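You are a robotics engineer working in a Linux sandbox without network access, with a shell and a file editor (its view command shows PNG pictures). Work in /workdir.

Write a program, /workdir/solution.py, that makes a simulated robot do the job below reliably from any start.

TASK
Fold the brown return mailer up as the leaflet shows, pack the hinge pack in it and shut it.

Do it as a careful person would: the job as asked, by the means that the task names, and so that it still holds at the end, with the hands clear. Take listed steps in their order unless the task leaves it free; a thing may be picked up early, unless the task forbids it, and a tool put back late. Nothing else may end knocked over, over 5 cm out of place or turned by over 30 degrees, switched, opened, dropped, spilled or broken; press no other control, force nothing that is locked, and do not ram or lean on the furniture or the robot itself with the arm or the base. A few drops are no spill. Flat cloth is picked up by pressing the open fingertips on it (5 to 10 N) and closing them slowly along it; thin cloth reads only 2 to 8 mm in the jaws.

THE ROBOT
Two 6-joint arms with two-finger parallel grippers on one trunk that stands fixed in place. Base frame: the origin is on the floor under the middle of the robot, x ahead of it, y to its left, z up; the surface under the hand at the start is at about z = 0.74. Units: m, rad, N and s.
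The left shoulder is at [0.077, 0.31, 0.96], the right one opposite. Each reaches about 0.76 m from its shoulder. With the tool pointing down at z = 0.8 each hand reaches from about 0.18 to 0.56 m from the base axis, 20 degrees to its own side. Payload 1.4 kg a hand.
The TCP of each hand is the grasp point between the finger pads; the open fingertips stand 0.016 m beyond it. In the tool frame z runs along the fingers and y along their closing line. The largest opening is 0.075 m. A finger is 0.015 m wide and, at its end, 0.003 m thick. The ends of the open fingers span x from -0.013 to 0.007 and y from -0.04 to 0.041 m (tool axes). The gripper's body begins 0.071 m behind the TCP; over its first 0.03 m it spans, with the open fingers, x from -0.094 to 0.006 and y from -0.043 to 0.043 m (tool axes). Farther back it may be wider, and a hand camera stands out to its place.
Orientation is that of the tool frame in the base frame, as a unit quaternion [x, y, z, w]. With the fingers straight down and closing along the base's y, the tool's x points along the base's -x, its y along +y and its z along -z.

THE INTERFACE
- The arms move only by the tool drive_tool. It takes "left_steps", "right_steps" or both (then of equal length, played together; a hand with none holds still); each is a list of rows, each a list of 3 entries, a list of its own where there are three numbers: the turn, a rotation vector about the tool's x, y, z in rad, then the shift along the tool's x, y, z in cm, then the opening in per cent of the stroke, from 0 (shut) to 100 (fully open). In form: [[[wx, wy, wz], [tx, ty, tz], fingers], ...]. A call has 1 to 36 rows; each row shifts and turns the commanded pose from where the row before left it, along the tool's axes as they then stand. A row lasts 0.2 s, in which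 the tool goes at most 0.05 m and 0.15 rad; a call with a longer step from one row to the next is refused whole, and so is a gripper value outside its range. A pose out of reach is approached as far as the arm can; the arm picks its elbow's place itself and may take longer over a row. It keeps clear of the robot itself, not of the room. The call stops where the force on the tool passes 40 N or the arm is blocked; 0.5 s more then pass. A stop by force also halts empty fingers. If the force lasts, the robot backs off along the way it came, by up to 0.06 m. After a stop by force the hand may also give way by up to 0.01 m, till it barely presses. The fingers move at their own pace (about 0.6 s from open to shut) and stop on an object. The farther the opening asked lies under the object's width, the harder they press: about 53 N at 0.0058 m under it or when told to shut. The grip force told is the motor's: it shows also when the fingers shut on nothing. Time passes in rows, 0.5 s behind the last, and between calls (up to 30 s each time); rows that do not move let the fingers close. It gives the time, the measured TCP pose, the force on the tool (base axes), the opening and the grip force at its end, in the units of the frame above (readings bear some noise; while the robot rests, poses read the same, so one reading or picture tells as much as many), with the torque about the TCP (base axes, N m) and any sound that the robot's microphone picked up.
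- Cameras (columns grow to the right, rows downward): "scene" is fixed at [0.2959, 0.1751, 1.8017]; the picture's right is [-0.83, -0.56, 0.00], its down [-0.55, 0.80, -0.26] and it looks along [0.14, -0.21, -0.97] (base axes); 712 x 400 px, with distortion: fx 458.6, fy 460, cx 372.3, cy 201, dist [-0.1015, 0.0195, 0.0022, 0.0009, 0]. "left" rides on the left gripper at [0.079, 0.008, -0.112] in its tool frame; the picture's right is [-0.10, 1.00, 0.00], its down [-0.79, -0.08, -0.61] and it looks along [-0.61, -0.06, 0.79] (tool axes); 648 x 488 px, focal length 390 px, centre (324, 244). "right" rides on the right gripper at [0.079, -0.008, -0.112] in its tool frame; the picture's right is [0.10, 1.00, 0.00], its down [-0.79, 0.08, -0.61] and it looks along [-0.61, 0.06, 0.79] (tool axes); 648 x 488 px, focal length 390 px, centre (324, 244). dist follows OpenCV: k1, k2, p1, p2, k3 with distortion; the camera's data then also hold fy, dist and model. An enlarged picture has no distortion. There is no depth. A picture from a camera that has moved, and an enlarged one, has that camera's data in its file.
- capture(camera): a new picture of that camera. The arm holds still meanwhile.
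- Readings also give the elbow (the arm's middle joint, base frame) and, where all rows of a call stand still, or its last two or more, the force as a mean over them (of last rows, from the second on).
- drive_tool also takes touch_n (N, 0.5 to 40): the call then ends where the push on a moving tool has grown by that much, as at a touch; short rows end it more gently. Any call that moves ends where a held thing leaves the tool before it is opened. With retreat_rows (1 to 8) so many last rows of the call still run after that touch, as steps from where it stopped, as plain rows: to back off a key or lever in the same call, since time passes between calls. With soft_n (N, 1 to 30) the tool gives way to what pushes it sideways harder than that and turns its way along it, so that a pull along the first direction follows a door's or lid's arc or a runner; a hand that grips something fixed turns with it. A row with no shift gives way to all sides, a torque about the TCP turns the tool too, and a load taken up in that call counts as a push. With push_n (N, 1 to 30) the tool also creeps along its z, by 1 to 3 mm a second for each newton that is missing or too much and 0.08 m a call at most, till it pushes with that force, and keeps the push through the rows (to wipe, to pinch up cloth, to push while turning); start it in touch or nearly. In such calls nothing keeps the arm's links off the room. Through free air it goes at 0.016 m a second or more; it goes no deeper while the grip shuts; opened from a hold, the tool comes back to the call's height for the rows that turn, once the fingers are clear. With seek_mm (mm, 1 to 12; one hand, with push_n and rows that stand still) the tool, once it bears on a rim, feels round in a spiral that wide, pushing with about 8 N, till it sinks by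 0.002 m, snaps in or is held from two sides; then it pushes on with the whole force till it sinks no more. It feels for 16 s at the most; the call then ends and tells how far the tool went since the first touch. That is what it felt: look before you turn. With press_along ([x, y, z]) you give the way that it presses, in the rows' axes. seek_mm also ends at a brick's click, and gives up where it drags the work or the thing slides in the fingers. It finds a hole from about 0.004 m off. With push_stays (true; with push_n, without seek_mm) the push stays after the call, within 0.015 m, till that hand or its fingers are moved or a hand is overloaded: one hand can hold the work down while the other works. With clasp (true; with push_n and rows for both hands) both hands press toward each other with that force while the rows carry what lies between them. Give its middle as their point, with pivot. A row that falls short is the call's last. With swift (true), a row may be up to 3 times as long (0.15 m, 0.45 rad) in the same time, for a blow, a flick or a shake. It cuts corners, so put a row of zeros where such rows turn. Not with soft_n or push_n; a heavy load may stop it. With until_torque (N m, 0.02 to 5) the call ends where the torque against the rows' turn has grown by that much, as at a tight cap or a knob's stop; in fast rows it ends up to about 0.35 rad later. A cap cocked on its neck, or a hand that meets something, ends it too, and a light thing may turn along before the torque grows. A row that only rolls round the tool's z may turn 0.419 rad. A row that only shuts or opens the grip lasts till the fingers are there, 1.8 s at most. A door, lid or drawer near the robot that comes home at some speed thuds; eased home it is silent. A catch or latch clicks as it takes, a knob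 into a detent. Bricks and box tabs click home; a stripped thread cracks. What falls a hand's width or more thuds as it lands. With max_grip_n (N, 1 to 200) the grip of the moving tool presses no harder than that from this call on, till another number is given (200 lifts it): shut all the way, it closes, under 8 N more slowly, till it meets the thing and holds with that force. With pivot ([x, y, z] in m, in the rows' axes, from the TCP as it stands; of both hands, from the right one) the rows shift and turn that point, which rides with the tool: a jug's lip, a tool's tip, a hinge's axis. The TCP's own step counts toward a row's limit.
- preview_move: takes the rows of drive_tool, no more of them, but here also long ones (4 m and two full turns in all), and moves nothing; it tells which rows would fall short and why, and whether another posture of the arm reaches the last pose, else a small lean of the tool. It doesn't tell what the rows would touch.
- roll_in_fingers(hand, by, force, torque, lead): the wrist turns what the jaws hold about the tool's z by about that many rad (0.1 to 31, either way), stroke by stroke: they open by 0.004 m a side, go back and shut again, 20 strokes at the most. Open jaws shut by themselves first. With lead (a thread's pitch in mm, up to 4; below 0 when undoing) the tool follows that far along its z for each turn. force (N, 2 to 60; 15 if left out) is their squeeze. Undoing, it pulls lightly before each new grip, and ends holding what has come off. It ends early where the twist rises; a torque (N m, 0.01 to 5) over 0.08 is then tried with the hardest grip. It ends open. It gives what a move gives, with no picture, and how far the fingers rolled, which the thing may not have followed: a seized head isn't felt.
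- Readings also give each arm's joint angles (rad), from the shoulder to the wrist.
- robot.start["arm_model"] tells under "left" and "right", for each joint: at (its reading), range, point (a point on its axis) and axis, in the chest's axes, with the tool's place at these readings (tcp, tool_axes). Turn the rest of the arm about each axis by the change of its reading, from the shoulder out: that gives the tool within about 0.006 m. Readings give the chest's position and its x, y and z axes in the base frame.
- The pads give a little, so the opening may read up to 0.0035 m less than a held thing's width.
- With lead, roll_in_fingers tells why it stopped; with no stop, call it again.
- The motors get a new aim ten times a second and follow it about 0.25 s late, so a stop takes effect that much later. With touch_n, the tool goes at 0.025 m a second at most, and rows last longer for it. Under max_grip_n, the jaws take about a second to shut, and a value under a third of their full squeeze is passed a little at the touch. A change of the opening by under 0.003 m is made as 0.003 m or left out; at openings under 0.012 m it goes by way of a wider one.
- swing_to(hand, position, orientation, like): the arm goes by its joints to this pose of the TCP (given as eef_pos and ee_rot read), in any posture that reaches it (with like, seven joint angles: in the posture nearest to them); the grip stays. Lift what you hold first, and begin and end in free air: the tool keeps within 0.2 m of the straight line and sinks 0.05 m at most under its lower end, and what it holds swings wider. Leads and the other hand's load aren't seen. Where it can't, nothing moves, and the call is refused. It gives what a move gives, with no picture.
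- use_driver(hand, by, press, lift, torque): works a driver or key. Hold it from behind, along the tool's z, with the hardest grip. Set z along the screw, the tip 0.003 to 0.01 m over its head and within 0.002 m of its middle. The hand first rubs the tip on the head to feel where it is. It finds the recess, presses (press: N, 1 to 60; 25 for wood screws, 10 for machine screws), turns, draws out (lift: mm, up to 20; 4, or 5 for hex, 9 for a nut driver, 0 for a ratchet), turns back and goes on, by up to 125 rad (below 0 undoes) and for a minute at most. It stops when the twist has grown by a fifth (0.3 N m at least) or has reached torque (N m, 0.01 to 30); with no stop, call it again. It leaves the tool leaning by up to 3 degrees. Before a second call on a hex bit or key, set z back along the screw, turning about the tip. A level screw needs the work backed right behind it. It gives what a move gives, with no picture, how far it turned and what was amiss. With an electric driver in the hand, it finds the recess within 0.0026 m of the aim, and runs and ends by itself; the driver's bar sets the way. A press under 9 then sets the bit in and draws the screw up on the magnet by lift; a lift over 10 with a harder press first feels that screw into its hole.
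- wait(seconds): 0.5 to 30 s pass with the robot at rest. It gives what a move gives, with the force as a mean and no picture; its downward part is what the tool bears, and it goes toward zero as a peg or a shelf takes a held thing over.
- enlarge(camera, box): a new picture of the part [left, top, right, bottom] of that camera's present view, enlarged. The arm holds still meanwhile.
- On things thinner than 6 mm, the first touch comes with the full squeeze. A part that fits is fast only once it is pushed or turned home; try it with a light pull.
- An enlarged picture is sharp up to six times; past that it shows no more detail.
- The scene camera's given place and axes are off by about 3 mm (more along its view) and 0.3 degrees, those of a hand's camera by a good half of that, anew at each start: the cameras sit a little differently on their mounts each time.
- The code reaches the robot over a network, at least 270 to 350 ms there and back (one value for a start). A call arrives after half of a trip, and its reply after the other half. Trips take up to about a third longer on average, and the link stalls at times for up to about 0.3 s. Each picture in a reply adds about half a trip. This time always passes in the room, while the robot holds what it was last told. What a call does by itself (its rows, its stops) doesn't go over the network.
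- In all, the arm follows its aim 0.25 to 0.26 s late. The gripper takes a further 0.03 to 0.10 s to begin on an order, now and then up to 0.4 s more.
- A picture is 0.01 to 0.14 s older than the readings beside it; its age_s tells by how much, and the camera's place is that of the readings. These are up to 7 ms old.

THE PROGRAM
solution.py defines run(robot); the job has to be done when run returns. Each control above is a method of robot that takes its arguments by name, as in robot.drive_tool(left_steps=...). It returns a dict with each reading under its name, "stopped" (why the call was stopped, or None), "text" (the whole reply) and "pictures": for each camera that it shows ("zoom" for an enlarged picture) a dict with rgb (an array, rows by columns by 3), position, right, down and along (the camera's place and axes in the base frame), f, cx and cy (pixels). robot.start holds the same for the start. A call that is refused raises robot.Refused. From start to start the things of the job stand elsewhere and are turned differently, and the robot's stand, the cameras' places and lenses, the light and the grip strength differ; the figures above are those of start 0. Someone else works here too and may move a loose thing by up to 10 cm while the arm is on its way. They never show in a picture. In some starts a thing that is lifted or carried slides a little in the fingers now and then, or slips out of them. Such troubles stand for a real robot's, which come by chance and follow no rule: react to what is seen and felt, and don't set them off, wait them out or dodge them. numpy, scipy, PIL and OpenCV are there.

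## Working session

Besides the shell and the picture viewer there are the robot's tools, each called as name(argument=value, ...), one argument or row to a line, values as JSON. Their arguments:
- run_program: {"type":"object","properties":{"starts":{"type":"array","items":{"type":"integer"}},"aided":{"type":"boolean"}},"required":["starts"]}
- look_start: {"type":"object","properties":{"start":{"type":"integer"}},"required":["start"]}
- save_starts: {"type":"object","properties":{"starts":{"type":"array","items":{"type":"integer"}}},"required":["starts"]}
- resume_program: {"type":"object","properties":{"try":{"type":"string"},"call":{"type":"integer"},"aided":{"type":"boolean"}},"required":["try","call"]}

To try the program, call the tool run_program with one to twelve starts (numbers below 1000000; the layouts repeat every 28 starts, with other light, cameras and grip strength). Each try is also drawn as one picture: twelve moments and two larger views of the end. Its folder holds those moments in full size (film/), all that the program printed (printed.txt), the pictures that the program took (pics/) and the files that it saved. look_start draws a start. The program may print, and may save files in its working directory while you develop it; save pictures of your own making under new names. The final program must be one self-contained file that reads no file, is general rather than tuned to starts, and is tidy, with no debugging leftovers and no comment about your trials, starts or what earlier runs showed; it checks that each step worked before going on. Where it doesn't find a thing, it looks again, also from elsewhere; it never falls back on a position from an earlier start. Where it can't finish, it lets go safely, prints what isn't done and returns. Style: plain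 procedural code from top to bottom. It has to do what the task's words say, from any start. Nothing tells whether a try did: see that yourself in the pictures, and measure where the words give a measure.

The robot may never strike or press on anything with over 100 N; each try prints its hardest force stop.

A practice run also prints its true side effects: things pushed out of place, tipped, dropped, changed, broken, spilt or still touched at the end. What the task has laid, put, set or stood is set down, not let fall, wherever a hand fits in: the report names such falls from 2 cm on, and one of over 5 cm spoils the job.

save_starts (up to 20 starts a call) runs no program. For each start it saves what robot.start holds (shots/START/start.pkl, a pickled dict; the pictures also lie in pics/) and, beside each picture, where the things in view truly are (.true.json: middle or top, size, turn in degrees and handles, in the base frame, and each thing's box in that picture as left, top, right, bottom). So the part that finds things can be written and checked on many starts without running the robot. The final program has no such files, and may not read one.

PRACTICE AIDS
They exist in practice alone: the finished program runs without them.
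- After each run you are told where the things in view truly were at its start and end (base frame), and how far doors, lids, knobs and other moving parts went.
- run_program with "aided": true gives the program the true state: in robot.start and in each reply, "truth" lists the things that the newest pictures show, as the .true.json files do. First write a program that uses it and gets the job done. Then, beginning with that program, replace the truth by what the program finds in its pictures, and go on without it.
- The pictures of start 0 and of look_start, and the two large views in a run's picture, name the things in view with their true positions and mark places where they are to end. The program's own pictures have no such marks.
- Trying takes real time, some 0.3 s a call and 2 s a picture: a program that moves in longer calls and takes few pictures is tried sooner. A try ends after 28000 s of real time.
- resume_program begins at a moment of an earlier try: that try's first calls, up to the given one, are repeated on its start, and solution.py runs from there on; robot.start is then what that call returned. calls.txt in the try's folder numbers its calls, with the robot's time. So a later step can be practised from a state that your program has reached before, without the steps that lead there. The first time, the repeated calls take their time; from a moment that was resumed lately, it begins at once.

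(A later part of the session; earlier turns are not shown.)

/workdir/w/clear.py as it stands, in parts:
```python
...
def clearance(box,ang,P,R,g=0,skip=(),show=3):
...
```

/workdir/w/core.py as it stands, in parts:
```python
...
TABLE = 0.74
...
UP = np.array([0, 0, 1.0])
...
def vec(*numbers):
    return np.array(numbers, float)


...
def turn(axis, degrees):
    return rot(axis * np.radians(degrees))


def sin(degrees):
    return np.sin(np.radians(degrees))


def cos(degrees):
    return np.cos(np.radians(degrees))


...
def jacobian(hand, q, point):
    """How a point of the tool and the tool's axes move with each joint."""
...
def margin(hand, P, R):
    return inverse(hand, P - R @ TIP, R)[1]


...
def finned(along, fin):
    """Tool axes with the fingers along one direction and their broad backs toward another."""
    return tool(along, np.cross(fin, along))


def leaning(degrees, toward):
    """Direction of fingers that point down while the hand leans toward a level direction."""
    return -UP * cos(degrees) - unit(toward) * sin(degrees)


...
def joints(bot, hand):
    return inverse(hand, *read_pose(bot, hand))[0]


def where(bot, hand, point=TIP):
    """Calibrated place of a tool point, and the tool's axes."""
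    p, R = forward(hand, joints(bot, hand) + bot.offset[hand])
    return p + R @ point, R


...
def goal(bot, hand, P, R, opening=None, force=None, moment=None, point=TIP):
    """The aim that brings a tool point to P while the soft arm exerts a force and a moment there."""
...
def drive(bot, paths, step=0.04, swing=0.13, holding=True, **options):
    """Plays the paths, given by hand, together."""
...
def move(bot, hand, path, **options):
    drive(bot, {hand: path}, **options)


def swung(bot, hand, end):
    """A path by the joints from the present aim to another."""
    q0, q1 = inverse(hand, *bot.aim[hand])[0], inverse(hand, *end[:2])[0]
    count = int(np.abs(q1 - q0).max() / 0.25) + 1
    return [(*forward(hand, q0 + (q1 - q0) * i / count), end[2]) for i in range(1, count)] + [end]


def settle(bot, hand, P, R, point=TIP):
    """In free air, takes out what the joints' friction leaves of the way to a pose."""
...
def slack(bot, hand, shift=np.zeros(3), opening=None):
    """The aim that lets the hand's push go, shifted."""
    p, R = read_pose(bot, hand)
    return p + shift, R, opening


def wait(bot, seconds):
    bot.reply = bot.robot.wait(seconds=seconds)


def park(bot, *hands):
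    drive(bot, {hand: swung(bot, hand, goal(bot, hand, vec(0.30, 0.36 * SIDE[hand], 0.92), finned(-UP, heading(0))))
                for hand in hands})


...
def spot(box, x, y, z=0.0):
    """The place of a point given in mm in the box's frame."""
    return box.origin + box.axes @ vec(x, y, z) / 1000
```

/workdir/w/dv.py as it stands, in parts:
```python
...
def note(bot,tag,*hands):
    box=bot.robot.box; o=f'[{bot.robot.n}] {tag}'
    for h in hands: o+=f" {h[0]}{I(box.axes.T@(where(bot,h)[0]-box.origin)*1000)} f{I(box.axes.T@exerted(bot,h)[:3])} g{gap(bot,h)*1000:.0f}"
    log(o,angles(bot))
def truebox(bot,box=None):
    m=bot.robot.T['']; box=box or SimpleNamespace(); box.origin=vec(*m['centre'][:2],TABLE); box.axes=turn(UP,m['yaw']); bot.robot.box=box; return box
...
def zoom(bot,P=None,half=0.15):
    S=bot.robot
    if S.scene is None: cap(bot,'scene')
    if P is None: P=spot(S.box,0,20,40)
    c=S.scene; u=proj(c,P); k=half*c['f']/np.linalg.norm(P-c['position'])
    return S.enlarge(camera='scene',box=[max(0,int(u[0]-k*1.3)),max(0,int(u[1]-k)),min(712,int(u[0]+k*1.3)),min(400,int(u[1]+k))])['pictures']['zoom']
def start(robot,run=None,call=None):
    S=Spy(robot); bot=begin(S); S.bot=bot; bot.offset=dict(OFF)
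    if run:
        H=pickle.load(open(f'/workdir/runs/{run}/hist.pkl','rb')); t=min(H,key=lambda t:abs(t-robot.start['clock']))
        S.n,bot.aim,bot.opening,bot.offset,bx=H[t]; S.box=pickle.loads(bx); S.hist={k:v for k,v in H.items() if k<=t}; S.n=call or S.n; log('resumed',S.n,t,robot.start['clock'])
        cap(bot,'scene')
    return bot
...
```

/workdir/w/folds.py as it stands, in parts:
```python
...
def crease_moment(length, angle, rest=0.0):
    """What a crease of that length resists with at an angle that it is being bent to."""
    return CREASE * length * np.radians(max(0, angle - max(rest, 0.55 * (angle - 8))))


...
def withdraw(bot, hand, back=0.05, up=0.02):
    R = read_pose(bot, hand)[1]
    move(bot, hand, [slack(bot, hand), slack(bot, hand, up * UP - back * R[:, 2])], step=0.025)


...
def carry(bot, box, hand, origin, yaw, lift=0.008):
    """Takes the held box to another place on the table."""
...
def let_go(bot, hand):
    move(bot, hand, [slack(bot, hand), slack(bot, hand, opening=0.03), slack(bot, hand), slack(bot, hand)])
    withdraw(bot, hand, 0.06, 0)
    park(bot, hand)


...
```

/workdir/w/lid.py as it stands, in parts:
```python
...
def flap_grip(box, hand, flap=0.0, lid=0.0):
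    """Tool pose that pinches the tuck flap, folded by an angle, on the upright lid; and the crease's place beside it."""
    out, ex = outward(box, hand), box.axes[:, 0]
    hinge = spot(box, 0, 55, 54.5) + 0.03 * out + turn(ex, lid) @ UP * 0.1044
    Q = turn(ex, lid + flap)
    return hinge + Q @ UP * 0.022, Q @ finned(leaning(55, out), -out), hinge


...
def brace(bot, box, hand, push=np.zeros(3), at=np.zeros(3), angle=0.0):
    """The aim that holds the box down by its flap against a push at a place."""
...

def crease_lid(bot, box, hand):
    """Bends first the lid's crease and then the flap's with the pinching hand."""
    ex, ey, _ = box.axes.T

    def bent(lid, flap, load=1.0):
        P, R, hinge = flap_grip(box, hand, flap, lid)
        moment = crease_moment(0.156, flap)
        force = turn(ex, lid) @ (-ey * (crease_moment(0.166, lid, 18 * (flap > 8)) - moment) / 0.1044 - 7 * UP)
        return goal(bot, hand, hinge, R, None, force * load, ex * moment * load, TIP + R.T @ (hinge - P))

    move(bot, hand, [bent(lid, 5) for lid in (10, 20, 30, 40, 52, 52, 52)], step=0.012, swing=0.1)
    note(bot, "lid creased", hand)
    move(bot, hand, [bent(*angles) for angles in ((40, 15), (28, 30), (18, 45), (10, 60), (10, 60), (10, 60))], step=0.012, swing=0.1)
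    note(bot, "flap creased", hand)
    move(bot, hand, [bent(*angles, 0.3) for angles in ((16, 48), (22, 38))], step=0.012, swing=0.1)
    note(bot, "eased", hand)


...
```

```bash
cd /workdir; ls runs | tail -8; ls runs/054_start24 runs/054_start24/pics | head -40; ls w; cat w/clear.py w/lib.py w/calfit.py w/L
```

```text
049_start24
050_start24
051_start24
052_start24
053_start24
054_start24
055_start24
056_start24
runs/054_start24:
calls.txt
film
film.png
hist.pkl
log.txt
pics
printed.txt
solution.py

runs/054_start24/pics:
249_zoom.json
249_zoom.png
250_scene.json
250_scene.png
262_zoom.json
262_zoom.png
282_zoom.json
282_zoom.png
314_zoom.json
314_zoom.png
L
__pycache__
cal24.pkl
cal52.pkl
calfit.py
clear.py
core.py
dev.py
dv.py
e0.png
e1.png
edge.py
fitc.py
fitk.py
folds.py
kin.py
lib.py
lid.py
log.txt
m.png
model.py
mont.py
pushing.py
sheet0.png
sheet12.png
sheet24.png
steps.py
t.py
top.png
topv.py
z.png
from core import *
import model, cv2
def cloud(g):
    C={}
    for s,n in ((1,'f+'),(-1,'f-')):
        C[n]=np.array([(x,s*(g*500+y),16-h) for h in np.arange(0,88,4) for x in np.linspace(-min(94,5+0.87*h),5,int(3+h/6)) for y in (0,min(3+0.3*h,22))])/1000
    C['body']=np.array([(x,y,z) for x in np.linspace(-94,6,11) for y in np.linspace(-43,43,9) for z in (-71,-86,-101)])/1000
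    C['wrist']=np.array([(-44+36*cos(a),36*sin(a),z) for a in range(0,360,30) for z in range(-105,-205,-15)])/1000
    C['cam']=np.array([(79+x,y,-112+z) for x in (-60,-40,-18,0,18) for y in (-15,15) for z in (-15,15)])/1000
    return C
def clearance(box,ang,P,R,g=0,skip=(),show=3):
    F=model.frames(ang); out=[]
    for part,pts in cloud(g).items():
        W=P+(pts-TIP)@R.T; L=(W-box.origin)@box.axes
        out.append((L[:,2].min(),part,'table')); out.append((W[:,0].min()-0.168,part,'plate'))
        for n,(Q,t) in F.items():
            l=((L-t)@Q)*1000; poly=np.array(model.PANELS[n][3],np.float32)
            if n in skip and part[0]=='f': l=l[(pts[:,2]<0.007)]
            dz=np.abs(l[:,2]-1.4)-1.4; near=dz<25
            if not near.any(): continue
            d=[np.hypot(max(0,-cv2.pointPolygonTest(poly,(float(x),float(y)),True)),max(z,0)) for (x,y),z in zip(l[near,:2],dz[near])]
            out.append((min(d)/1000,part,n))
    out.sort(); return ' '.join(f'{p}-{n}:{d*1000:.0f}' for d,p,n in out[:show])
import numpy as np, json, cv2, pickle
from PIL import Image
def loadpic(path):
    c=json.load(open(path.replace('.png','.json')))
    c={k:(np.array(v) if isinstance(v,list) else v) for k,v in c.items()}
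    c['rgb']=np.array(Image.open(path).convert('RGB'))
    return c
def proj(c,P):
    P=np.asarray(P,float)
    d=P-c['position']
    z=d@c['along']; x=d@c['right']/z; y=d@c['down']/z
    if c.get('dist') is not None:
        k1,k2,p1,p2,k3=c['dist']; r2=x*x+y*y; g=1+k1*r2+k2*r2*r2+k3*r2**3
        x,y=x*g+2*p1*x*y+p2*(r2+2*x*x), y*g+p1*(r2+2*y*y)+2*p2*x*y
    return np.stack([c['cx']+c['f']*x, c['cy']+c.get('fy',c['f'])*y],-1)
def rect(c,o,yaw,x0,x1,y0,y1,res,z):
    u=np.array([np.cos(yaw),np.sin(yaw),0]); v=np.array([-np.sin(yaw),np.cos(yaw),0])
    xs=np.arange(x0,x1,res); ys=np.arange(y1,y0,-res)
    X,Y=np.meshgrid(xs,ys)
    P=np.array([o[0],o[1],z])+X[...,None]*u+Y[...,None]*v
    uv=proj(c,P).astype(np.float32)
    return cv2.remap(c['rgb'],uv[...,0]-0.5,uv[...,1]-0.5,cv2.INTER_CUBIC)
import pickle,cv2,numpy as np,sys
from lib import *; from model import *; from kin import *
from pushing import OUTLINE
from scipy.optimize import least_squares
from scipy.ndimage import map_coordinates
def samples(poly,step=0.005):
    P=[];N=[]
    for a,b in zip(poly,np.roll(poly,-1,0)):
        L=np.linalg.norm(b-a)
        if L<0.008: continue
        d=(b-a)/L; n=max(1,int((L-0.004)/step))
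        for t in (np.arange(n)+0.5)/n: P.append(a+d*(0.002+t*(L-0.004))); N.append([d[1],-d[0]])
    return np.array(P),np.array(N)
SP,SN=samples(OUTLINE)
def moved(c,x,C):
    Q=rot(x[3:]); d=dict(c); d['position']=C+Q@(c['position']-C)+x[:3]
    for k in ('right','down','along'): d[k]=Q@c[k]
    return d
def chroma(rgb):
    f=cv2.GaussianBlur(rgb.astype(np.float32),(0,0),1.0)+1; lin=f**2.2
    k=np.log(f[...,0]/f[...,2]); return k,f.sum(2)/3
def fit(c,o,Rb,C):
    k,g=chroma(c['rgb']); x=np.zeros(6)
    N=np.c_[SN,0*SN[:,0]]@Rb.T; P=o+np.c_[SP,0*SP[:,0]]@Rb.T
    P[:,2]+=np.where(((c['position']-P)*N).sum(1)>0,0.0002,0.0028)
    for rng in (30,20,12,6,4):
        d=moved(c,x,C); u=proj(d,P); t=proj(d,P+np.cross([0,0,1],N)*1e-3)-u; t/=np.linalg.norm(t,axis=1)[:,None]
        n=np.c_[t[:,1],-t[:,0]]; n*=np.sign(((proj(d,P+N*1e-3)-u)*n).sum(1))[:,None]
        s=np.arange(-rng-4,rng+4.1,0.5); U=u[:,None]+s[None,:,None]*n[:,None]
        pr=map_coordinates(k,[U[...,1]-.5,U[...,0]-.5],order=1,cval=np.nan); gg=map_coordinates(g,[U[...,1]-.5,U[...,0]-.5],order=1,cval=0)
        e=(pr[:,4:-12]+pr[:,:-16]-pr[:,12:-4]-pr[:,16:])/2; e=np.nan_to_num(e); e[(pr[:,12:-4]<0.2)|(pr[:,16:]<0.2)|(pr[:,:-16]<0.3)]=0
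        e2=np.nan_to_num(pr[:,6:-10]-pr[:,10:-6]); sc=np.where(e>0.03,e+e2,0)
        j=sc.argmax(1); ok=(sc.max(1)>0.08)&((P-d['position'])@d['along']>0.02); M=u+s[8:-8][j][:,None]*n
        f=lambda x:np.r_[((proj(moved(c,x,C),P[ok])-M[ok])*n[ok]).sum(1),x[:3]/0.02,x[3:]/0.1]
        r=least_squares(f,x,loss='cauchy',f_scale=max(0.7,rng/6),x_scale=[.01]*3+[.05]*3); x=r.x
    J=r.jac; return x,np.sqrt(np.diag(np.linalg.inv(J.T@J))),ok.sum(),np.median(np.abs(r.fun))
if __name__=='__main__':
  for st in (24,52):
    D=pickle.load(open(f'/workdir/runs/033_start{st}/cal.pkl','rb')); out=[]
    for h,c,r,cmd,T in D:
        o=np.array([*T['centre'][:2],0.74]); Rb=rot([0,0,np.radians(T['yaw'])]); p=np.array(r[h+'_eef_pos']); R=Rot.from_quat(r[h+'_ee_rot']).as_matrix()
        x,sd,n,res=fit(c,o,Rb,p); out.append((h,p,R,np.array(r[h+'_joint angles'])[[0,1,3,4,5,6]],x,sd,n,res,cmd))
        if st==24: print(h[0],np.round(x[:3]*1000).astype(int),np.round(np.degrees(x[3:]),1),'sd %.1f %.1f'%(sd[:3].max()*1000,np.degrees(sd[3:].max())),n,round(res,2))
    pickle.dump(out,open(f'cal{st}.pkl','wb'))
#!/bin/bash
cat $(ls -d /workdir/runs/* | tail -1)/log.txt | cut -c1-${1:-230}
```

View /workdir/start0/pics/000_scene.png

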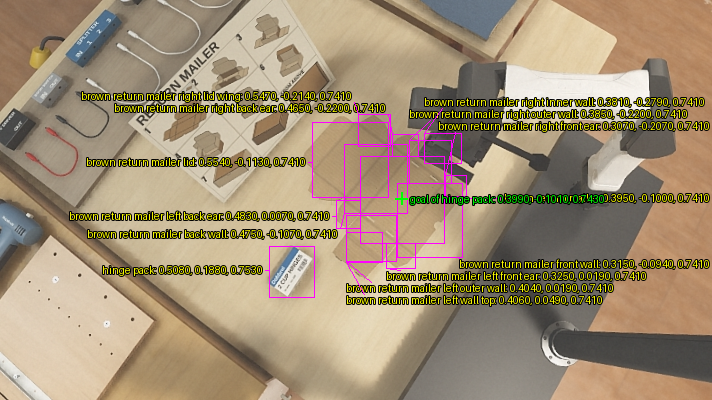

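```bash
cd /workdir; cat runs/055_start24/log.txt | cut -c1-260 | sed -E 's/ (L|R)(BE|FE|IW|OW|WT)=[0-9]+//g; s/ (B|F)=(8[89]|90)//g'; echo; cat runs/056_start24/log.txt | cut -c1-300| sed -E 's/ (L|R)(BE|FE|IW|OW|WT)=[0-9]+//g; s/ (B|F)=(8[89]|90)//g'; echo; cat runs/054_start24/log.txt | cut -c1-300| sed -E 's/ (L|R)(BE|FE|IW|OW|WT)=[0-9]+//g; s/ (B|F)=(8[89]|90)//g' | tail -50
```

```text
resumed 256 542.2 542.6
[261] 0 42 miss (-8 -2 13) p(-0 1 -5) r(8 40 171) f(1 -2 -2) g0 LLW=103 Lid=4 RLW=103 Flap=43 |401 7 741 y-94 t0
[262] 12 48 miss (-6 -5 9) p(0 2 -6) r(6 14 167) f(0 -0 -1) g0 B=91 LLW=103 Lid=8 RLW=103 Flap=42 |387 10 741 y-97 t0
[263] 26 54 miss (-0 -17 -6) p(0 3 -6) r(0 -3 164) f(1 -1 -2) g0 B=92 LLW=103 Lid=13 RLW=103 Flap=42 |380 15 742 y-97 t0
[264] 40 62 miss (5 -20 -17) p(0 6 -6) r(-5 -23 150) f(0 0 -2) g0 B=92 LLW=103 Lid=27 RLW=103 Flap=43 |380 15 741 y-97 t0
TROUBLE the left hand can't reach [0.506 0.09  0.854] [ 0.21  1.36  0.24  1.76  0.68 -1.37] -0.23
[264] end l(-344 -127 179) f(0 3 1) g0 r(-5 -23 150) f(0 0 -2) g0 B=92 LLW=103 Lid=27 RLW=103 Flap=43 |380 15 741 y-97 t0

resumed 249 521.8 521.8
[251] lid creased r(35 -41 123) f(4 -0 -5) g2 B=91 LLW=103 Lid=54 RLW=103 |409 5 741 y-96 t0
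[252] flap creased r(44 8 126) f(-1 4 -6) g2 B=91 LLW=103 Lid=54 RLW=103 Flap=7 |458 -12 745 y-94 t2
[253] eased r(40 -3 148) f(-1 1 -1) g2 B=91 LLW=103 Lid=40 RLW=103 Flap=4 |459 -8 754 y-95 t12
[256] free LLW=103 Lid=28 RLW=103 |459 -7 741 y-95 t0
[260] 30 42 miss (-8 -11 10) p(0 2 -3) r(8 -14 149) f(1 -1 0) g0 B=91 LLW=103 Lid=36 RLW=103 |459 -7 741 y-95 t0
[261] 38 50 miss (-8 -14 5) p(-0 4 -5) r(8 -26 138) f(2 -4 -1) g0 B=91 LLW=103 Lid=44 RLW=103 |459 -7 742 y-95 t0
[262] 44 62 miss (-7 -18 -2) p(-0 7 -6) r(7 -30 128) f(3 -5 -2) g0 B=91 LLW=103 Lid=48 RLW=103 |460 -7 742 y-95 t0
TROUBLE the left hand can't reach [0.54  0.096 0.81 ] [ 0.17  1.46  0.24  1.69  0.65 -1.44] -0.35
[262] end l(-351 -192 180) f(1 3 1) g0 r(7 -30 128) f(3 -5 -2) g0 B=91 LLW=103 Lid=48 RLW=103 |460 -7 742 y-95 t0

resumed 196 408.1 408.4
grip 0.2 left 1 8 0 -92.99999999999999
[201] gripped l(-257 163 9) f(1 4 -0) g53 |399 3 741 y-93 t0
[202] lifted l(-256 152 90) f(0 2 3) g53 |399 3 741 y-93 t0
{'name': 'hinge pack', 'centre': [0.562, 0.25, 0.834], 'size': [0.1, 0.052, 0.026], 'yaw': -89.0, 'tilt': 2, 'foot_top_z': [0.82, 0.848]}
[204] over l(-1 -3 81) f(11 13 3) g53 |399 3 741 y-93 t0
{'name': 'hinge pack', 'centre': [0.394, 0.0, 0.821], 'size': [0.1, 0.052, 0.026], 'yaw': -93.0, 'tilt': 5, 'foot_top_z': [0.806, 0.837]}
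[205] down l(-3 -3 17) f(15 16 -2) g53 |399 3 741 y-93 t0
{'name': 'hinge pack', 'centre': [0.395, 0.003, 0.758], 'size': [0.1, 0.052, 0.026], 'yaw': -94.0, 'tilt': 4, 'foot_top_z': [0.743, 0.772]}
[207] stowed |399 3 741 y-93 t0
{'name': 'hinge pack', 'centre': [0.395, 0.003, 0.756], 'size': [0.1, 0.052, 0.026], 'yaw': -94.0, 'tilt': 0, 'foot_top_z': [0.743, 0.769]}
[212] flap taken l(-30 57 179) f(2 12 3) g2 |400 3 741 y-93 t0
[213] behind the wing l(-32 55 177) f(-0 11 -6) g2 r(118 76 120) f(0 7 1) g0 |400 3 742 y-93 t0
[214] wing 0 l(-32 55 176) f(0 10 -6) g2 r(119 60 120) f(-1 3 1) g0 |400 3 742 y-93 t0
[215] wing 25 l(-33 56 177) f(1 13 -6) g2 r(117 47 120) f(-3 -6 1) g0 RLW=20 |400 3 742 y-93 t0
[216] wing 50 l(-32 54 177) f(3 13 -6) g2 r(106 24 121) f(-2 4 0) g0 RLW=56 |400 4 742 y-93 t0
[217] wing 75 l(-30 53 178) f(4 12 -6) g2 r(88 17 124) f(-2 1 -0) g0 RLW=85 |400 4 742 y-93 t0
[218] wing 100 l(-29 51 178) f(6 5 -8) g2 r(75 26 130) f(-2 2 -1) g0 RLW=108 |400 4 742 y-93 t0
[219] wing 120 l(-28 47 178) f(6 2 -9) g2 r(67 33 134) f(-3 5 -3) g0 RLW=132 |400 4 741 y-93 t0
[220] wing 140 l(-29 41 177) f(6 -8 -12) g2 r(65 36 123) f(-2 4 -3) g0 Lid=5 RLW=148 Flap=-6 |400 4 741 y-93 t0
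[221] wing 155 l(-29 38 177) f(5 -3 -10) g2 r(62 42 119) f(-3 6 -3) g0 Lid=6 RLW=172 Flap=-8 |400 3 741 y-93 t0
[222] wing 167 l(-30 36 176) f(4 -6 -11) g2 r(57 41 111) f(-1 9 -2) g0 Lid=7 RLW=172 Flap=-9 |400 3 741 y-93 t0
[223] wing 167 l(-30 36 176) f(4 -6 -11) g2 r(57 41 111) f(-2 8 -0) g0 Lid=7 RLW=172 Flap=-9 |400 3 741 y-93 t0
[226] wing done l(-33 51 177) f(1 2 -9) g2 r(159 20 136) f(6 14 3) g0 B=91 RLW=103 |400 3 741 y-93 t0
[234] flap taken r(31 56 178) f(-0 7 1) g2 RLW=103 |400 3 741 y-93 t0
[235] behind the wing r(32 53 175) f(-1 10 -6) g2 l(-118 78 119) f(-1 12 3) g0 RLW=103 |400 3 741 y-93 t0
[236] wing 0 r(32 53 175) f(-1 10 -6) g2 l(-119 61 119) f(0 5 2) g0 RLW=103 |400 3 741 y-93 t0
[237] wing 25 r(33 55 176) f(-2 10 -6) g2 l(-117 43 119) f(2 3 2) g0 LLW=16 RLW=103 |399 3 741 y-93 t0
[238] wing 50 r(32 54 176) f(-3 11 -6) g2 l(-108 28 120) f(4 -1 1) g0 LLW=45 RLW=103 |399 3 741 y-93 t0
[239] wing 75 r(30 54 176) f(-4 6 -7) g2 l(-90 19 124) f(5 1 1) g0 LLW=83 RLW=103 |399 3 742 y-93 t0
[240] wing 100 r(29 52 177) f(-6 3 -7) g2 l(-72 23 132) f(5 1 -0) g0 LLW=117 RLW=103 |399 3 742 y-93 t0
[241] wing 120 r(28 47 177) f(-6 -3 -9) g2 l(-67 30 132) f(5 5 -1) g0 LLW=143 RLW=103 |399 5 741 y-93 t0
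[242] wing 140 r(27 40 176) f(-6 3 -7) g2 l(-64 37 127) f(6 6 -4) g0 LLW=172 Lid=4 RLW=103 Flap=-6 |399 5 741 y-93 t0
[243] wing 155 r(28 38 175) f(-5 1 -8) g2 l(-59 37 117) f(4 8 -4) g0 LLW=172 Lid=5 RLW=103 Flap=-7 |399 6 741 y-94 t0
[244] wing 167 r(28 38 175) f(-3 -3 -8) g3 l(-59 41 110) f(4 9 -1) g0 LLW=172 Lid=6 RLW=103 Flap=-7 |401 7 742 y-95 t0
[245] wing 167 r(28 38 175) f(-3 -3 -8) g3 l(-59 41 110) f(5 10 0) g0 LLW=172 Lid=6 RLW=103 Flap=-7 |401 7 741 y-95 t0
[248] wing done r(30 51 176) f(0 6 -7) g2 l(-163 21 135) f(4 -1 1) g0 B=91 LLW=103 RLW=103 |400 6 741 y-94 t0
[250] flap creased r(32 35 159) f(-0 1 -12) g2 LLW=103 Lid=3 RLW=103 Flap=71 |400 6 744 y-94 t2
[252] eased r(29 38 172) f(2 1 1) g2 LLW=103 RLW=103 Flap=44 |401 7 742 y-94 t0
[256] free LLW=103 RLW=103 Flap=40 |401 7 741 y-94 t0
```

View /workdir/runs/054_start24/film.png

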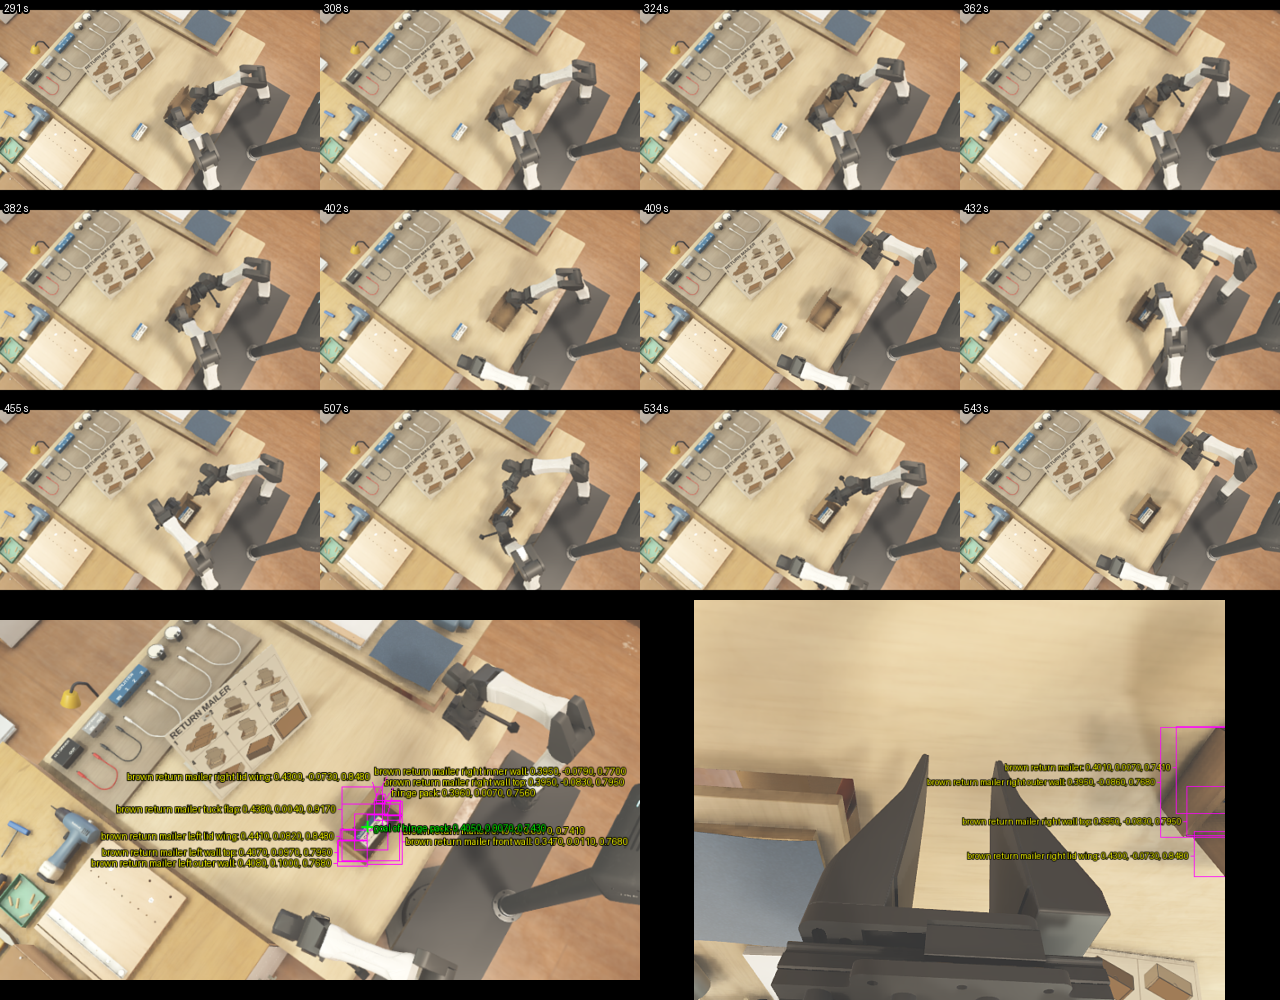

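```bash
cd /workdir/w; cat > t.py <<'EOF'
from lid import *
from clear import clearance
def mk(x,y,yaw): return SimpleNamespace(origin=vec(x,y,TABLE),axes=turn(UP,yaw))
base=dict(front=90,back=90,fearR=90,fearL=90,bearR=90,bearL=90,outerR=90,outerL=90,topR=90,topL=90,innerR=90,innerL=90,wingR=103,wingL=103)
def fpose(box,lid,flap,lean,side,fin):
    ex,ey,_=box.axes.T
    e = lambda angle: UP * cos(angle) - ey * sin(angle)
    P = spot(box, 0, 54.5, 54.5) + 0.1044 * e(lid) + 0.03 * e(lid + flap) - 0.005 * e(lid + flap + 90)
    l=-lean*ey+side*ex
    z=leaning(np.linalg.norm(l)+1e-6,l+1e-6*ex)
    return P,finned(z,{'x':ex,'-x':-ex,'y':ey,'-y':-ey}[fin])
for pos in ((0.40,0.0,-120),(0.40,0.0,-135),(0.40,-0.03,-135),(0.40,0.0,-150),(0.40,0,180)):
    box=mk(*pos); ex,ey,_=box.axes.T
    print(pos)
    for lean,side in ((45,0),(55,0),(45,25),(40,40)):
      for fin in ('x','-x','y','-y'):
        l=lean*ey+side*ex; P=spot(box,0,59.5,42); R=finned(leaning(np.linalg.norm(l),l),{'x':ex,'-x':-ex,'y':ey,'-y':-ey}[fin])
        m=margin('right',P,R); m2=margin('right',P+0.04*ey+0.03*UP,R)
        if min(m,m2)>0.08: print('  stop',lean,side,fin,round(m,2),round(m2,2),clearance(box,dict(base,lid=0,flap=40),P,R,0,('back',)))
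    for side in (0,-25):
      for fin in ('x','-x','y','-y'):
        o=[]
        for lid,flap,lean in ((0,40,0),(15,75,15),(35,100,35),(56,116,50),(71,112,55)):
            P,R=fpose(box,lid,flap,lean,side,fin); o.append((round(margin('left',P,R),2),clearance(box,dict(base,lid=lid,flap=flap),P,R,0,('flap',),1)))
        if min(a for a,b in o)>0.0: print('  push',side,fin,o)
EOF
python3 t.py
```

```text
(0.4, 0.0, -120)
  stop 40 40 -x 0.53 0.17 f+-back:5 f+-lid:5 f--back:9
  stop 40 40 y 0.48 0.13 f+-lid:5 f+-back:7 f--back:7
  push -25 -x [(np.float64(0.04), 'f+-flap:2'), (np.float64(0.56), 'f+-flap:6'), (np.float64(0.55), 'f--flap:7'), (np.float64(0.48), 'f--flap:5'), (np.float64(0.4), 'f+-front:1')]
(0.4, 0.0, -135)
  stop 45 25 -x 0.58 0.29 f+-back:6 f+-lid:7 f--back:11
  stop 45 25 y 0.64 0.36 f+-lid:6 f--lid:7 f+-back:9
  stop 40 40 -x 0.6 0.58 f+-back:5 f+-lid:5 f--back:9
  stop 40 40 y 0.58 0.56 f+-lid:5 f--back:7 f+-back:7
(0.4, -0.03, -135)
  stop 45 25 -x 0.6 0.3 f+-back:6 f+-lid:7 f--back:11
  stop 45 25 y 0.63 0.34 f+-lid:6 f--lid:7 f+-back:9
  stop 40 40 -x 0.58 0.56 f+-back:5 f+-lid:5 f--back:9
  stop 40 40 y 0.57 0.55 f+-lid:5 f+-back:7 f--back:7
(0.4, 0.0, -150)
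  stop 45 0 y 0.42 0.2 f+-lid:7 f--lid:7 f+-back:9
  stop 45 0 -y 0.28 0.16 f+-lid:1 f--lid:1 body-flap:6
  stop 45 25 -x 0.68 0.65 f+-back:6 f+-lid:7 f--back:11
  stop 45 25 y 0.66 0.64 f+-lid:6 f--lid:7 f+-back:9
  stop 45 25 -y 0.27 0.12 body-flap:0 f--lid:1 f+-lid:1
  stop 40 40 -x 0.73 0.68 f+-back:5 f+-lid:5 f--back:9
  stop 40 40 y 0.7 0.65 f+-lid:5 f+-back:7 f--back:7
  stop 40 40 -y 0.37 0.24 body-flap:0 body-wingR:0 f+-back:0
(0.4, 0, 180)
  stop 45 0 -x 0.79 0.77 f+-lid:7 f+-back:8 f--lid:12
  stop 45 0 y 0.17 0.32 f--lid:7 f+-lid:7 f+-back:9
  stop 45 0 -y 0.83 0.79 f+-lid:1 f--lid:1 body-flap:6
  stop 55 0 -x 0.61 0.59 f+-lid:8 f+-back:10 f--lid:13
  stop 55 0 y 0.16 0.36 f--lid:8 f+-lid:8 f+-back:11
  stop 55 0 -y 0.65 0.61 f+-lid:4 f--lid:4 f+-back:9
  stop 45 25 -x 0.72 0.7 f+-back:6 f+-lid:7 f--back:11
  stop 45 25 y 0.2 0.32 f+-lid:6 f--lid:7 f+-back:9
  stop 45 25 -y 0.56 0.51 body-flap:0 f--lid:1 f+-lid:1
  stop 40 40 -x 0.52 0.46 f+-back:5 f+-lid:5 f--back:9
  stop 40 40 y 0.22 0.32 f+-lid:5 f+-back:7 f--back:7
  stop 40 40 -y 0.43 0.34 body-flap:0 body-wingR:0 f+-back:0
```

```bash
cd /workdir/w; cat > t.py <<'EOF'
from lid import *
from clear import clearance
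exec(open('t0.py').read())
for pos in ((0.40,0.0,-90),(0.40,0.0,-120),(0.40,0.0,-135),(0.40,0.0,-150),(0.40,0.05,-135),(0.43,0.0,-135)):
    box=mk(*pos); ex,ey,_=box.axes.T
    print(pos,'twist',[round(float(margin('right',*flap_grip(box,'right',f)[:2])),2) for f in (0,20,40,60,80,100,120)])
    for side in (-45,-30,0,30,45):
      for fin in ('x','-x','y','-y'):
        o=[]
        for lid,flap,lean in ((0,40,5),(15,75,20),(35,100,35),(56,116,45),(71,112,45)):
            P,R=fpose(box,lid,flap,lean,side,fin); o.append((round(float(margin('left',P,R)),2),clearance(box,dict(base,lid=lid,flap=flap),P,R,0,('flap',),1)))
        if min(a for a,b in o)>0.05: print('  push',side,fin,o)
EOF
cat > t0.py <<'EOF'
def mk(x,y,yaw): return SimpleNamespace(origin=vec(x,y,TABLE),axes=turn(UP,yaw))
base=dict(front=90,back=90,fearR=90,fearL=90,bearR=90,bearL=90,outerR=90,outerL=90,topR=90,topL=90,innerR=90,innerL=90,wingR=103,wingL=103)
def fpose(box,lid,flap,lean,side,fin):
    ex,ey,_=box.axes.T
    e = lambda angle: UP * cos(angle) - ey * sin(angle)
    P = spot(box, 0, 54.5, 54.5) + 0.1044 * e(lid) + 0.03 * e(lid + flap) - 0.005 * e(lid + flap + 90)
    l=-lean*ey+side*ex
    z=leaning(np.linalg.norm(l)+1e-6,l+1e-6*ex)
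    return P,finned(z,{'x':ex,'-x':-ex,'y':ey,'-y':-ey}[fin])
EOF
python3 t.py
```

```text
(0.4, 0.0, -90) twist [0.66, 0.79, 0.74, 0.5, 0.0, -0.51, -0.8]
  push -45 x [(0.92, 'f--flap:1'), (0.91, 'f--flap:5'), (0.54, 'f+-flap:9'), (0.4, 'f+-flap:6'), (0.32, 'wrist-plate:1')]
  push -45 y [(0.86, 'f+-flap:2'), (1.0, 'f+-flap:6'), (0.58, 'f+-flap:3'), (0.4, 'f+-flap:0'), (0.31, 'f+-flap:0')]
  push -30 x [(0.64, 'f--flap:3'), (1.15, 'f--flap:9'), (0.76, 'f+-flap:11'), (0.58, 'f+-flap:7'), (0.56, 'wrist-plate:1')]
  push -30 y [(0.6, 'f+-flap:4'), (1.16, 'f+-flap:8'), (0.75, 'f+-flap:7'), (0.52, 'f+-flap:1'), (0.49, 'f+-flap:0')]
(0.4, 0.0, -120) twist [0.93, 0.75, 0.58, 0.45, 0.01, -0.51, -0.82]
  push -45 x [(0.25, 'f--flap:1'), (0.47, 'f--flap:5'), (0.49, 'f+-flap:9'), (0.4, 'f+-flap:6'), (0.38, 'f--front:2')]
  push -45 -x [(0.26, 'f+-flap:0'), (0.71, 'f+-flap:0'), (0.69, 'f--flap:2'), (0.65, 'f--flap:0'), (0.64, 'f+-front:0')]
  push -30 x [(0.22, 'f--flap:3'), (0.6, 'f--flap:9'), (0.61, 'f+-flap:11'), (0.44, 'f+-flap:7'), (0.41, 'f--front:4')]
  push -30 -x [(0.26, 'f+-flap:0'), (0.59, 'f+-flap:4'), (0.59, 'f--flap:6'), (0.57, 'f--flap:3'), (0.54, 'f+-front:1')]
  push 0 -x [(0.12, 'f+-flap:5'), (0.37, 'f+-flap:13'), (0.37, 'f--flap:14'), (0.37, 'f--flap:9'), (0.37, 'f+-front:4')]
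(0.4, 0.0, -135) twist [0.78, 0.7, 0.62, 0.55, 0.16, -0.43, -0.8]
  push 0 x [(0.09, 'f--flap:5'), (0.53, 'f--flap:13'), (0.53, 'f+-flap:14'), (0.53, 'f+-flap:9'), (0.49, 'f--front:4')]
  push 30 x [(0.06, 'f--flap:0'), (0.76, 'f--flap:4'), (0.76, 'f+-flap:6'), (0.68, 'wrist-plate:-3'), (0.65, 'wrist-plate:-8')]
  push 30 -x [(0.08, 'f+-flap:3'), (0.42, 'f+-flap:9'), (0.43, 'f--flap:11'), (0.45, 'f--flap:7'), (0.44, 'f+-front:4')]
(0.4, 0.0, -150) twist [0.71, 0.74, 0.75, 0.52, 0.35, -0.4, -0.84]
  push 0 x [(0.15, 'f--flap:5'), (0.23, 'f--flap:13'), (0.22, 'f+-flap:14'), (0.22, 'f+-flap:9'), (0.21, 'f--front:4')]
  push 30 x [(0.41, 'f--flap:0'), (0.44, 'f--flap:4'), (0.43, 'f+-flap:6'), (0.43, 'f+-flap:3'), (0.43, 'f--front:1')]
  push 30 -x [(0.34, 'f+-flap:3'), (0.74, 'f+-flap:9'), (0.69, 'f--flap:11'), (0.44, 'f--flap:7'), (0.41, 'f+-front:4')]
  push 30 y [(0.07, 'f--flap:4'), (0.92, 'f--flap:8'), (0.87, 'f--flap:7'), (0.58, 'f--flap:1'), (0.54, 'f+-flap:0')]
  push 45 x [(0.49, 'f--flap:0'), (0.53, 'f--flap:0'), (0.52, 'f+-flap:2'), (0.5, 'wrist-plate:-7'), (0.48, 'wrist-plate:-10')]
  push 45 -x [(0.45, 'f+-flap:1'), (0.65, 'f+-flap:5'), (0.58, 'f--flap:9'), (0.36, 'f--flap:6'), (0.34, 'f+-front:2')]
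  push 45 y [(0.18, 'f--flap:2'), (0.78, 'f--flap:6'), (0.82, 'f--flap:3'), (0.58, 'f--flap:0'), (0.56, 'f+-flap:0')]
(0.4, 0.05, -135) twist [0.89, 0.84, 0.79, 0.74, 0.3, -0.28, -0.66]
  push 0 x [(0.24, 'f--flap:5'), (0.44, 'f--flap:13'), (0.43, 'f+-flap:14'), (0.39, 'f+-flap:9'), (0.34, 'f--front:4')]
  push 0 -x [(0.2, 'f+-flap:5'), (0.77, 'f+-flap:13'), (0.76, 'f--flap:14'), (0.49, 'f--flap:9'), (0.45, 'f+-front:4')]
  push 30 x [(0.3, 'f--flap:0'), (0.68, 'f--flap:4'), (0.68, 'f+-flap:6'), (0.48, 'wrist-plate:-3'), (0.45, 'wrist-plate:-8')]
  push 30 -x [(0.29, 'f+-flap:3'), (0.53, 'f+-flap:9'), (0.54, 'f--flap:11'), (0.32, 'f--flap:7'), (0.28, 'f+-front:4')]
  push 30 y [(0.1, 'f--flap:4'), (0.82, 'f--flap:8'), (0.84, 'f--flap:7'), (0.55, 'f--flap:1'), (0.51, 'f+-flap:0')]
  push 45 x [(0.27, 'f--flap:0'), (0.69, 'f--flap:0'), (0.64, 'f+-flap:2'), (0.58, 'wrist-plate:-10'), (0.57, 'wrist-plate:-15')]
  push 45 -x [(0.27, 'f+-flap:1'), (0.37, 'f+-flap:5'), (0.4, 'f--flap:9'), (0.3, 'f--flap:6'), (0.28, 'wrist-plate:1')]
  push 45 y [(0.07, 'f--flap:2'), (0.71, 'f--flap:6'), (0.67, 'f--flap:3'), (0.6, 'f--flap:0'), (0.57, 'f+-flap:0')]
(0.43, 0.0, -135) twist [0.89, 0.79, 0.7, 0.63, 0.19, -0.35, -0.71]
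```

```bash
cd /workdir/w; python3 - <<'EOF'
s=open('lid.py').read()
s=s[:s.index('def crease_lid')]
s+='''def crease_flap(bot, box, hand):
    move(bot, hand, [brace(bot, box, hand, angle=a) for a in (15, 30, 45, 60, 72, 80, 80, 80)], step=0.012, swing=0.1)
    note(bot, "flap creased", hand)
    move(bot, hand, [goal(bot, hand, *flap_grip(box, hand, a)[:2]) for a in (64, 48)], step=0.012, swing=0.1)
    note(bot, "eased", hand)


def flap_pose(box, lid, flap):
    ex, ey, _ = box.axes.T
    e = lambda angle: UP * cos(angle) - ey * sin(angle)
    P = spot(box, 0, 54.5, 54.5) + 0.1044 * e(lid) + 0.03 * e(lid + flap) - 0.003 * e(lid + flap + 90)
    lean = 25 * ex - np.interp(lid + flap, (45, 170), (5, 47)) * ey
    return P, finned(leaning(np.linalg.norm(lean), lean), -ex), e(lid + flap + 90)


def stop_pose(box):
    ex, ey, _ = box.axes.T
    lean = 48 * ey + 22 * ex
    return spot(box, 0, 58.5, 44), finned(leaning(np.linalg.norm(lean), lean), -ex)


def flap_push(lid, flap):
    """What a fingertip on the flap has to exert, across it and along it, to hold both creases."""
    across = crease_moment(0.156, flap, 40) / 0.03
    along = (crease_moment(0.166, lid + 10) - across * (0.1044 * cos(flap) + 0.03)) / (0.1044 * sin(flap))
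    return across, np.clip(along, -0.4 * across, 0.4 * across)


def correction(bot, hand, P):
    """The force that would bring the soft arm's fingertips to P."""
    J = jacobian(hand, joints(bot, hand), TIP)[:3]
    return np.linalg.solve(J / STIFFNESS @ J.T + 0.001 * np.eye(3), P - where(bot, hand)[0])


def limited(v, most):
    return v * min(1, most / (np.linalg.norm(v) + 1e-9))


def shut_lid(bot, box):
    ex, ey, _ = box.axes.T
    P, R, way = flap_pose(box, 0, 45)
    S, Q = stop_pose(box)
    drive(bot, {"left": swung(bot, "left", goal(bot, "left", P + 0.04 * UP, R, 0)) + [goal(bot, "left", P + 0.015 * UP, R)],
                "right": swung(bot, "right", goal(bot, "right", S + 0.06 * ey + 0.04 * UP, Q, 0)) + [goal(bot, "right", S + 0.008 * ey, Q)]}, step=0.03)
    settle(bot, "left", P + 0.015 * UP, R)
    settle(bot, "right", S + 0.002 * ey, Q)
    note(bot, "ready", "left", "right")
    extra, backing = np.zeros(3), np.zeros(3)
    for lid, flap in ((0, 48), (6, 60), (13, 72), (22, 85), (32, 97), (42, 107), (50, 114), (56, 116), (61, 116), (66, 114), (71, 110)):
        P, R, way = flap_pose(box, lid, flap)
        across, along = flap_push(lid, flap)
        push = way * across + np.cross(way, ex) * along
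        drive(bot, {"left": [goal(bot, "left", P, R, None, push + extra)],
                    "right": [goal(bot, "right", S, Q, None, backing - ey * max(0, push @ ey))]}, step=0.012, swing=0.1)
        extra = limited(extra + 0.7 * correction(bot, "left", P), 8)
        backing = limited(backing + 0.7 * correction(bot, "right", S), 8)
        note(bot, f"{lid} {flap} miss {I(box.axes.T @ (P - where(bot, 'left')[0]) * 1000)} p{I(box.axes.T @ push)}", "left", "right")
    zoom(bot)
    drive(bot, {"left": [slack(bot, "left"), slack(bot, "left", -0.02 * ey), slack(bot, "left", -0.025 * ey + 0.05 * UP)],
                "right": [slack(bot, "right"), slack(bot, "right", 0.02 * ey)]}, step=0.012)
    note(bot, "tucked", "left")
    withdraw(bot, "right", 0.04, 0.04)
    park(bot, "right")
    R = finned(leaning(25, -ey), -ex)
    move(bot, "left", [goal(bot, "left", spot(box, 0, -30, 115), R)])
    for z in (80, 66, 60, 56):
        move(bot, "left", [goal(bot, "left", spot(box, 0, -30, z), R, None, -UP * np.interp(z, (56, 80), (12, 6)))], step=0.008)
        note(bot, f"press {z}", "left")
    withdraw(bot, "left", 0.02, 0.05)
    park(bot, "left")
    note(bot, "shut")
'''
open('lid.py','w').write(s)
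EOF
cat > ../solution.py <<'EOF'
import sys; sys.path.insert(0,'/workdir/w')
from lid import *; import dv
def run(robot):
  bot=dv.start(robot,'054_start24',249)
  try:
    box=truebox(bot); move(bot,'right',[goal(bot,'right',*flap_grip(box,'right')[:2])]); carry(bot,box,'right',vec(0.40,0,TABLE),-150,0); note(bot,'turned','right')
    truebox(bot,box); crease_flap(bot,box,'right'); let_go(bot,'right'); truebox(bot,box); note(bot,'free')
    shut_lid(bot,box); wait(bot,20); note(bot,'later'); zoom(bot)
  except Trouble as e: log('TROUBLE',e); note(bot,'end','left','right'); zoom(bot)
EOF
cat > L <<'EOF'
#!/bin/bash
cat $(ls -d /workdir/runs/* | tail -1)/log.txt | sed -E "${2:-s/ (L|R)(BE|FE|IW|OW|WT)=[0-9]+//g; s/ (B|F)=(8[89]|90)//g}" | cut -c1-${1:-230}
EOF
```

```text
(no output)
```

resume_program(
  try="054_start24",
  call=249,
  aided=true,
)

```text
start 24: the program ran to its end; ended at 542 s after 9 calls; force stops 0; side effects: none; picture: runs/057_start24/film.png
truly, at the start (base frame, m): brown return mailer middle [0.449, -0.07, 0.741], turned 175.0 degrees; hinge pack middle [0.574, 0.25, 0.753], turned -89.0 degrees; brown return mailer inside top [0.448, -0.074, 0.743], turned 175.0 degrees; brown return mailer right back ear middle [0.328, -0.138, 0.741], turned to 0.0 degrees (shut 90.0, open 0.0); brown return mailer right lid wing middle [0.333, -0.221, 0.741], turned to 0.0 degrees (shut 90.0, open 0.0); brown return mailer right wall top middle [0.3, -0.056, 0.741], turned to 0.0 degrees (shut 90.0, open 0.0); brown return mailer right outer wall middle [0.329, -0.059, 0.741], turned to -0.0 degrees (shut 90.0, open 0.0); brown return mailer right inner wall middle [0.27, -0.053, 0.741], turned to 0.0 degrees (shut 90.0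, open 0.0); brown return mailer back wall middle [0.441, -0.151, 0.741], turned to -0.0 degrees (shut 90.0, open 0.0); brown return mailer lid middle [0.434, -0.229, 0.741], turned to -0.0 degrees (shut 90.0, open 0.0); brown return mailer right front ear middle [0.343, 0.019, 0.741], turned to -0.0 degrees (shut 90.0, open 0.0); brown return mailer tuck flap middle [0.427, -0.304, 0.741], turned to -0.0 degrees (shut 90.0, open 0.0); brown return mailer front wall middle [0.456, 0.01, 0.741], turned to 0.0 degrees (shut 90.0, open 0.0); brown return mailer left lid wing middle [0.534, -0.24, 0.741], turned to 0.0 degrees (shut 90.0, open 0.0); brown return mailer left back ear middle [0.554, -0.16, 0.741], turned to 0.0 degrees (shut 90.0, open 0.0); brown return mailer left outer wall middle [0.568, -0.082, 0.741], turned to -0.0 degrees (shut 90.0, open 0.0)
truly, at the end (base frame, m): brown return mailer middle [0.399, -0.016, 0.741], turned -145.0 degrees; hinge pack middle [0.396, -0.011, 0.756], turned -146.0 degrees; brown return mailer inside top [0.401, -0.019, 0.743], turned -145.0 degrees; brown return mailer right lid wing middle [0.356, -0.09, 0.848], turned to 102.7 degrees (shut 90.0, open 0.0); brown return mailer right wall top middle [0.325, -0.068, 0.795], turned to 81.0 degrees (shut 90.0, open 0.0); brown return mailer tuck flap middle [0.424, -0.05, 0.918], turned to 35.7 degrees (shut 90.0, open 0.0); brown return mailer right outer wall middle [0.323, -0.07, 0.768], turned to 89.5 degrees (shut 90.0, open 0.0); brown return mailer lid middle [0.431, -0.06, 0.847], turned to -1.2 degrees (shut 90.0, open 0.0); brown return mailer right inner wall middle [0.329, -0.066, 0.77], turned to 98.1 degrees (shut 90.0, open 0.0); brown return mailer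 right front ear middle [0.308, -0.043, 0.767], turned to 89.5 degrees (shut 90.0, open 0.0); brown return mailer back wall middle [0.43, -0.06, 0.768], turned to 90.2 degrees (shut 90.0, open 0.0); brown return mailer left front ear middle [0.455, 0.061, 0.767], turned to 89.5 degrees (shut 90.0, open 0.0); brown return mailer front wall middle [0.368, 0.029, 0.768], turned to 89.6 degrees (shut 90.0, open 0.0); brown return mailer left wall top middle [0.473, 0.037, 0.795], turned to 81.0 degrees (shut 90.0, open 0.0); brown return mailer left outer wall middle [0.475, 0.038, 0.768], turned to 89.5 degrees (shut 90.0, open 0.0); brown return mailer left inner wall middle [0.47, 0.034, 0.77], turned to 98.2 degrees (shut 90.0, open 0.0)
truly, parts that move: brown return mailer right back ear turns from 90 (shut) to 0 (open) degrees: 0 at the start, 0 to 0 on the way, 0 at the end; brown return mailer right lid wing turns from 90 (shut) to 0 (open) degrees: 0 at the start, 0 to 102.7 on the way, 102.7 at the end; brown return mailer right wall top turns from 90 (shut) to 0 (open) degrees: 0 at the start, 0 to 81 on the way, 81 at the end; brown return mailer right outer wall turns from 90 (shut) to 0 (open) degrees: -0 at the start, -0 to 89.5 on the way, 89.5 at the end; brown return mailer right inner wall turns from 90 (shut) to 0 (open) degrees: 0 at the start, 0 to 98.1 on the way, 98.1 at the end; brown return mailer back wall turns from 90 (shut) to 0 (open) degrees: -0 at the start, -0 to 90.7 on the way, 90.2 at the end; brown return mailer lid turns from 90 (shut) to 0 (open) degrees: -0 at the start, -1.2 to 4.9 on the way, -1.2 at the end; brown return mailer right front ear turns from 90 (shut) to 0 (open) degrees: -0 at the start, -0 to 89.5 on the way,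 89.5 at the end
```

```bash
cd /workdir; w/L
```

```text
resumed 249 521.8 521.8
[252] turned r(38 54 177) f(2 1 0) g2 LLW=103 RLW=103 |394 -3 742 y-150 t0
[253] flap creased r(34 34 160) f(-2 5 -14) g2 LLW=103 Lid=5 RLW=103 Flap=76 |396 -10 742 y-150 t0
[254] eased r(32 40 171) f(1 1 1) g2 LLW=103 Lid=4 RLW=103 Flap=44 |397 -9 742 y-149 t0
[257] free LLW=103 RLW=103 Flap=36 |399 -16 741 y-145 t0
TROUBLE the left hand can't reach [ 0.419 -0.045  0.962] [0.84 0.95 0.43 1.61 1.99 1.43] -0.08
[257] end l(-133 -365 179) f(-1 2 1) g0 r(279 224 181) f(-2 2 0) g30 LLW=103 RLW=103 Flap=36 |399 -16 741 y-145 t0
```

```bash
cd /workdir/w; sed -i 's/lean = 25 \* ex - np.interp(lid + flap, (45, 170), (5, 47)) \* ey/lean = 25 * ex - np.interp(lid + flap, (45, 170), (16, 47)) * ey/; s/goal(bot, "left", P + 0.04 \* UP, R, 0)) + \[goal(bot, "left", P + 0.015 \* UP, R)\]/goal(bot, "left", P + 0.045 * UP - 0.02 * ey, R, 0)) + [goal(bot, "left", P + 0.018 * UP, R)]/; s/settle(bot, "left", P + 0.015 \* UP, R)/settle(bot, "left", P + 0.018 * UP, R)/' lid.py
cat > ../solution.py <<'EOF'
import sys; sys.path.insert(0,'/workdir/w')
from lid import *; import dv
def run(robot):
  bot=dv.start(robot,'057_start24',257)
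  try:
    box=truebox(bot)
    shut_lid(bot,box); wait(bot,20); note(bot,'later'); zoom(bot)
  except Trouble as e: log('TROUBLE',e); note(bot,'end','left','right'); zoom(bot)
EOF
tail -4 ../runs/057_start24/calls.txt | cut -c1-120
python3 - <<'EOF'
from lid import *
exec(open('t0.py').read())
box=mk(0.399,-0.016,-145); ey=box.axes[:,1]
P,R,w=flap_pose(box,0,45); print(margin('left',P+0.045*UP-0.02*ey,R),margin('left',P+0.018*UP,R))
print([round(margin('left',*flap_pose(box,l,f)[:2]),2) for l,f in ((0, 48), (6, 60), (13, 72), (22, 85), (32, 97), (42, 107), (50, 114), (56, 116), (61, 116), (66, 114), (71, 110))])
EOF
```

```text
255 536.2 s drive_tool
256 537.9 s drive_tool
257 541.7 s drive_tool
258 542.0 s enlarge
0.49041419139771913 0.5507967669674017
[np.float64(0.63), np.float64(0.64), np.float64(0.64), np.float64(0.65), np.float64(0.65), np.float64(0.61), np.float64(0.52), np.float64(0.49), np.float64(0.47), np.float64(0.46), np.float64(0.45)]
```

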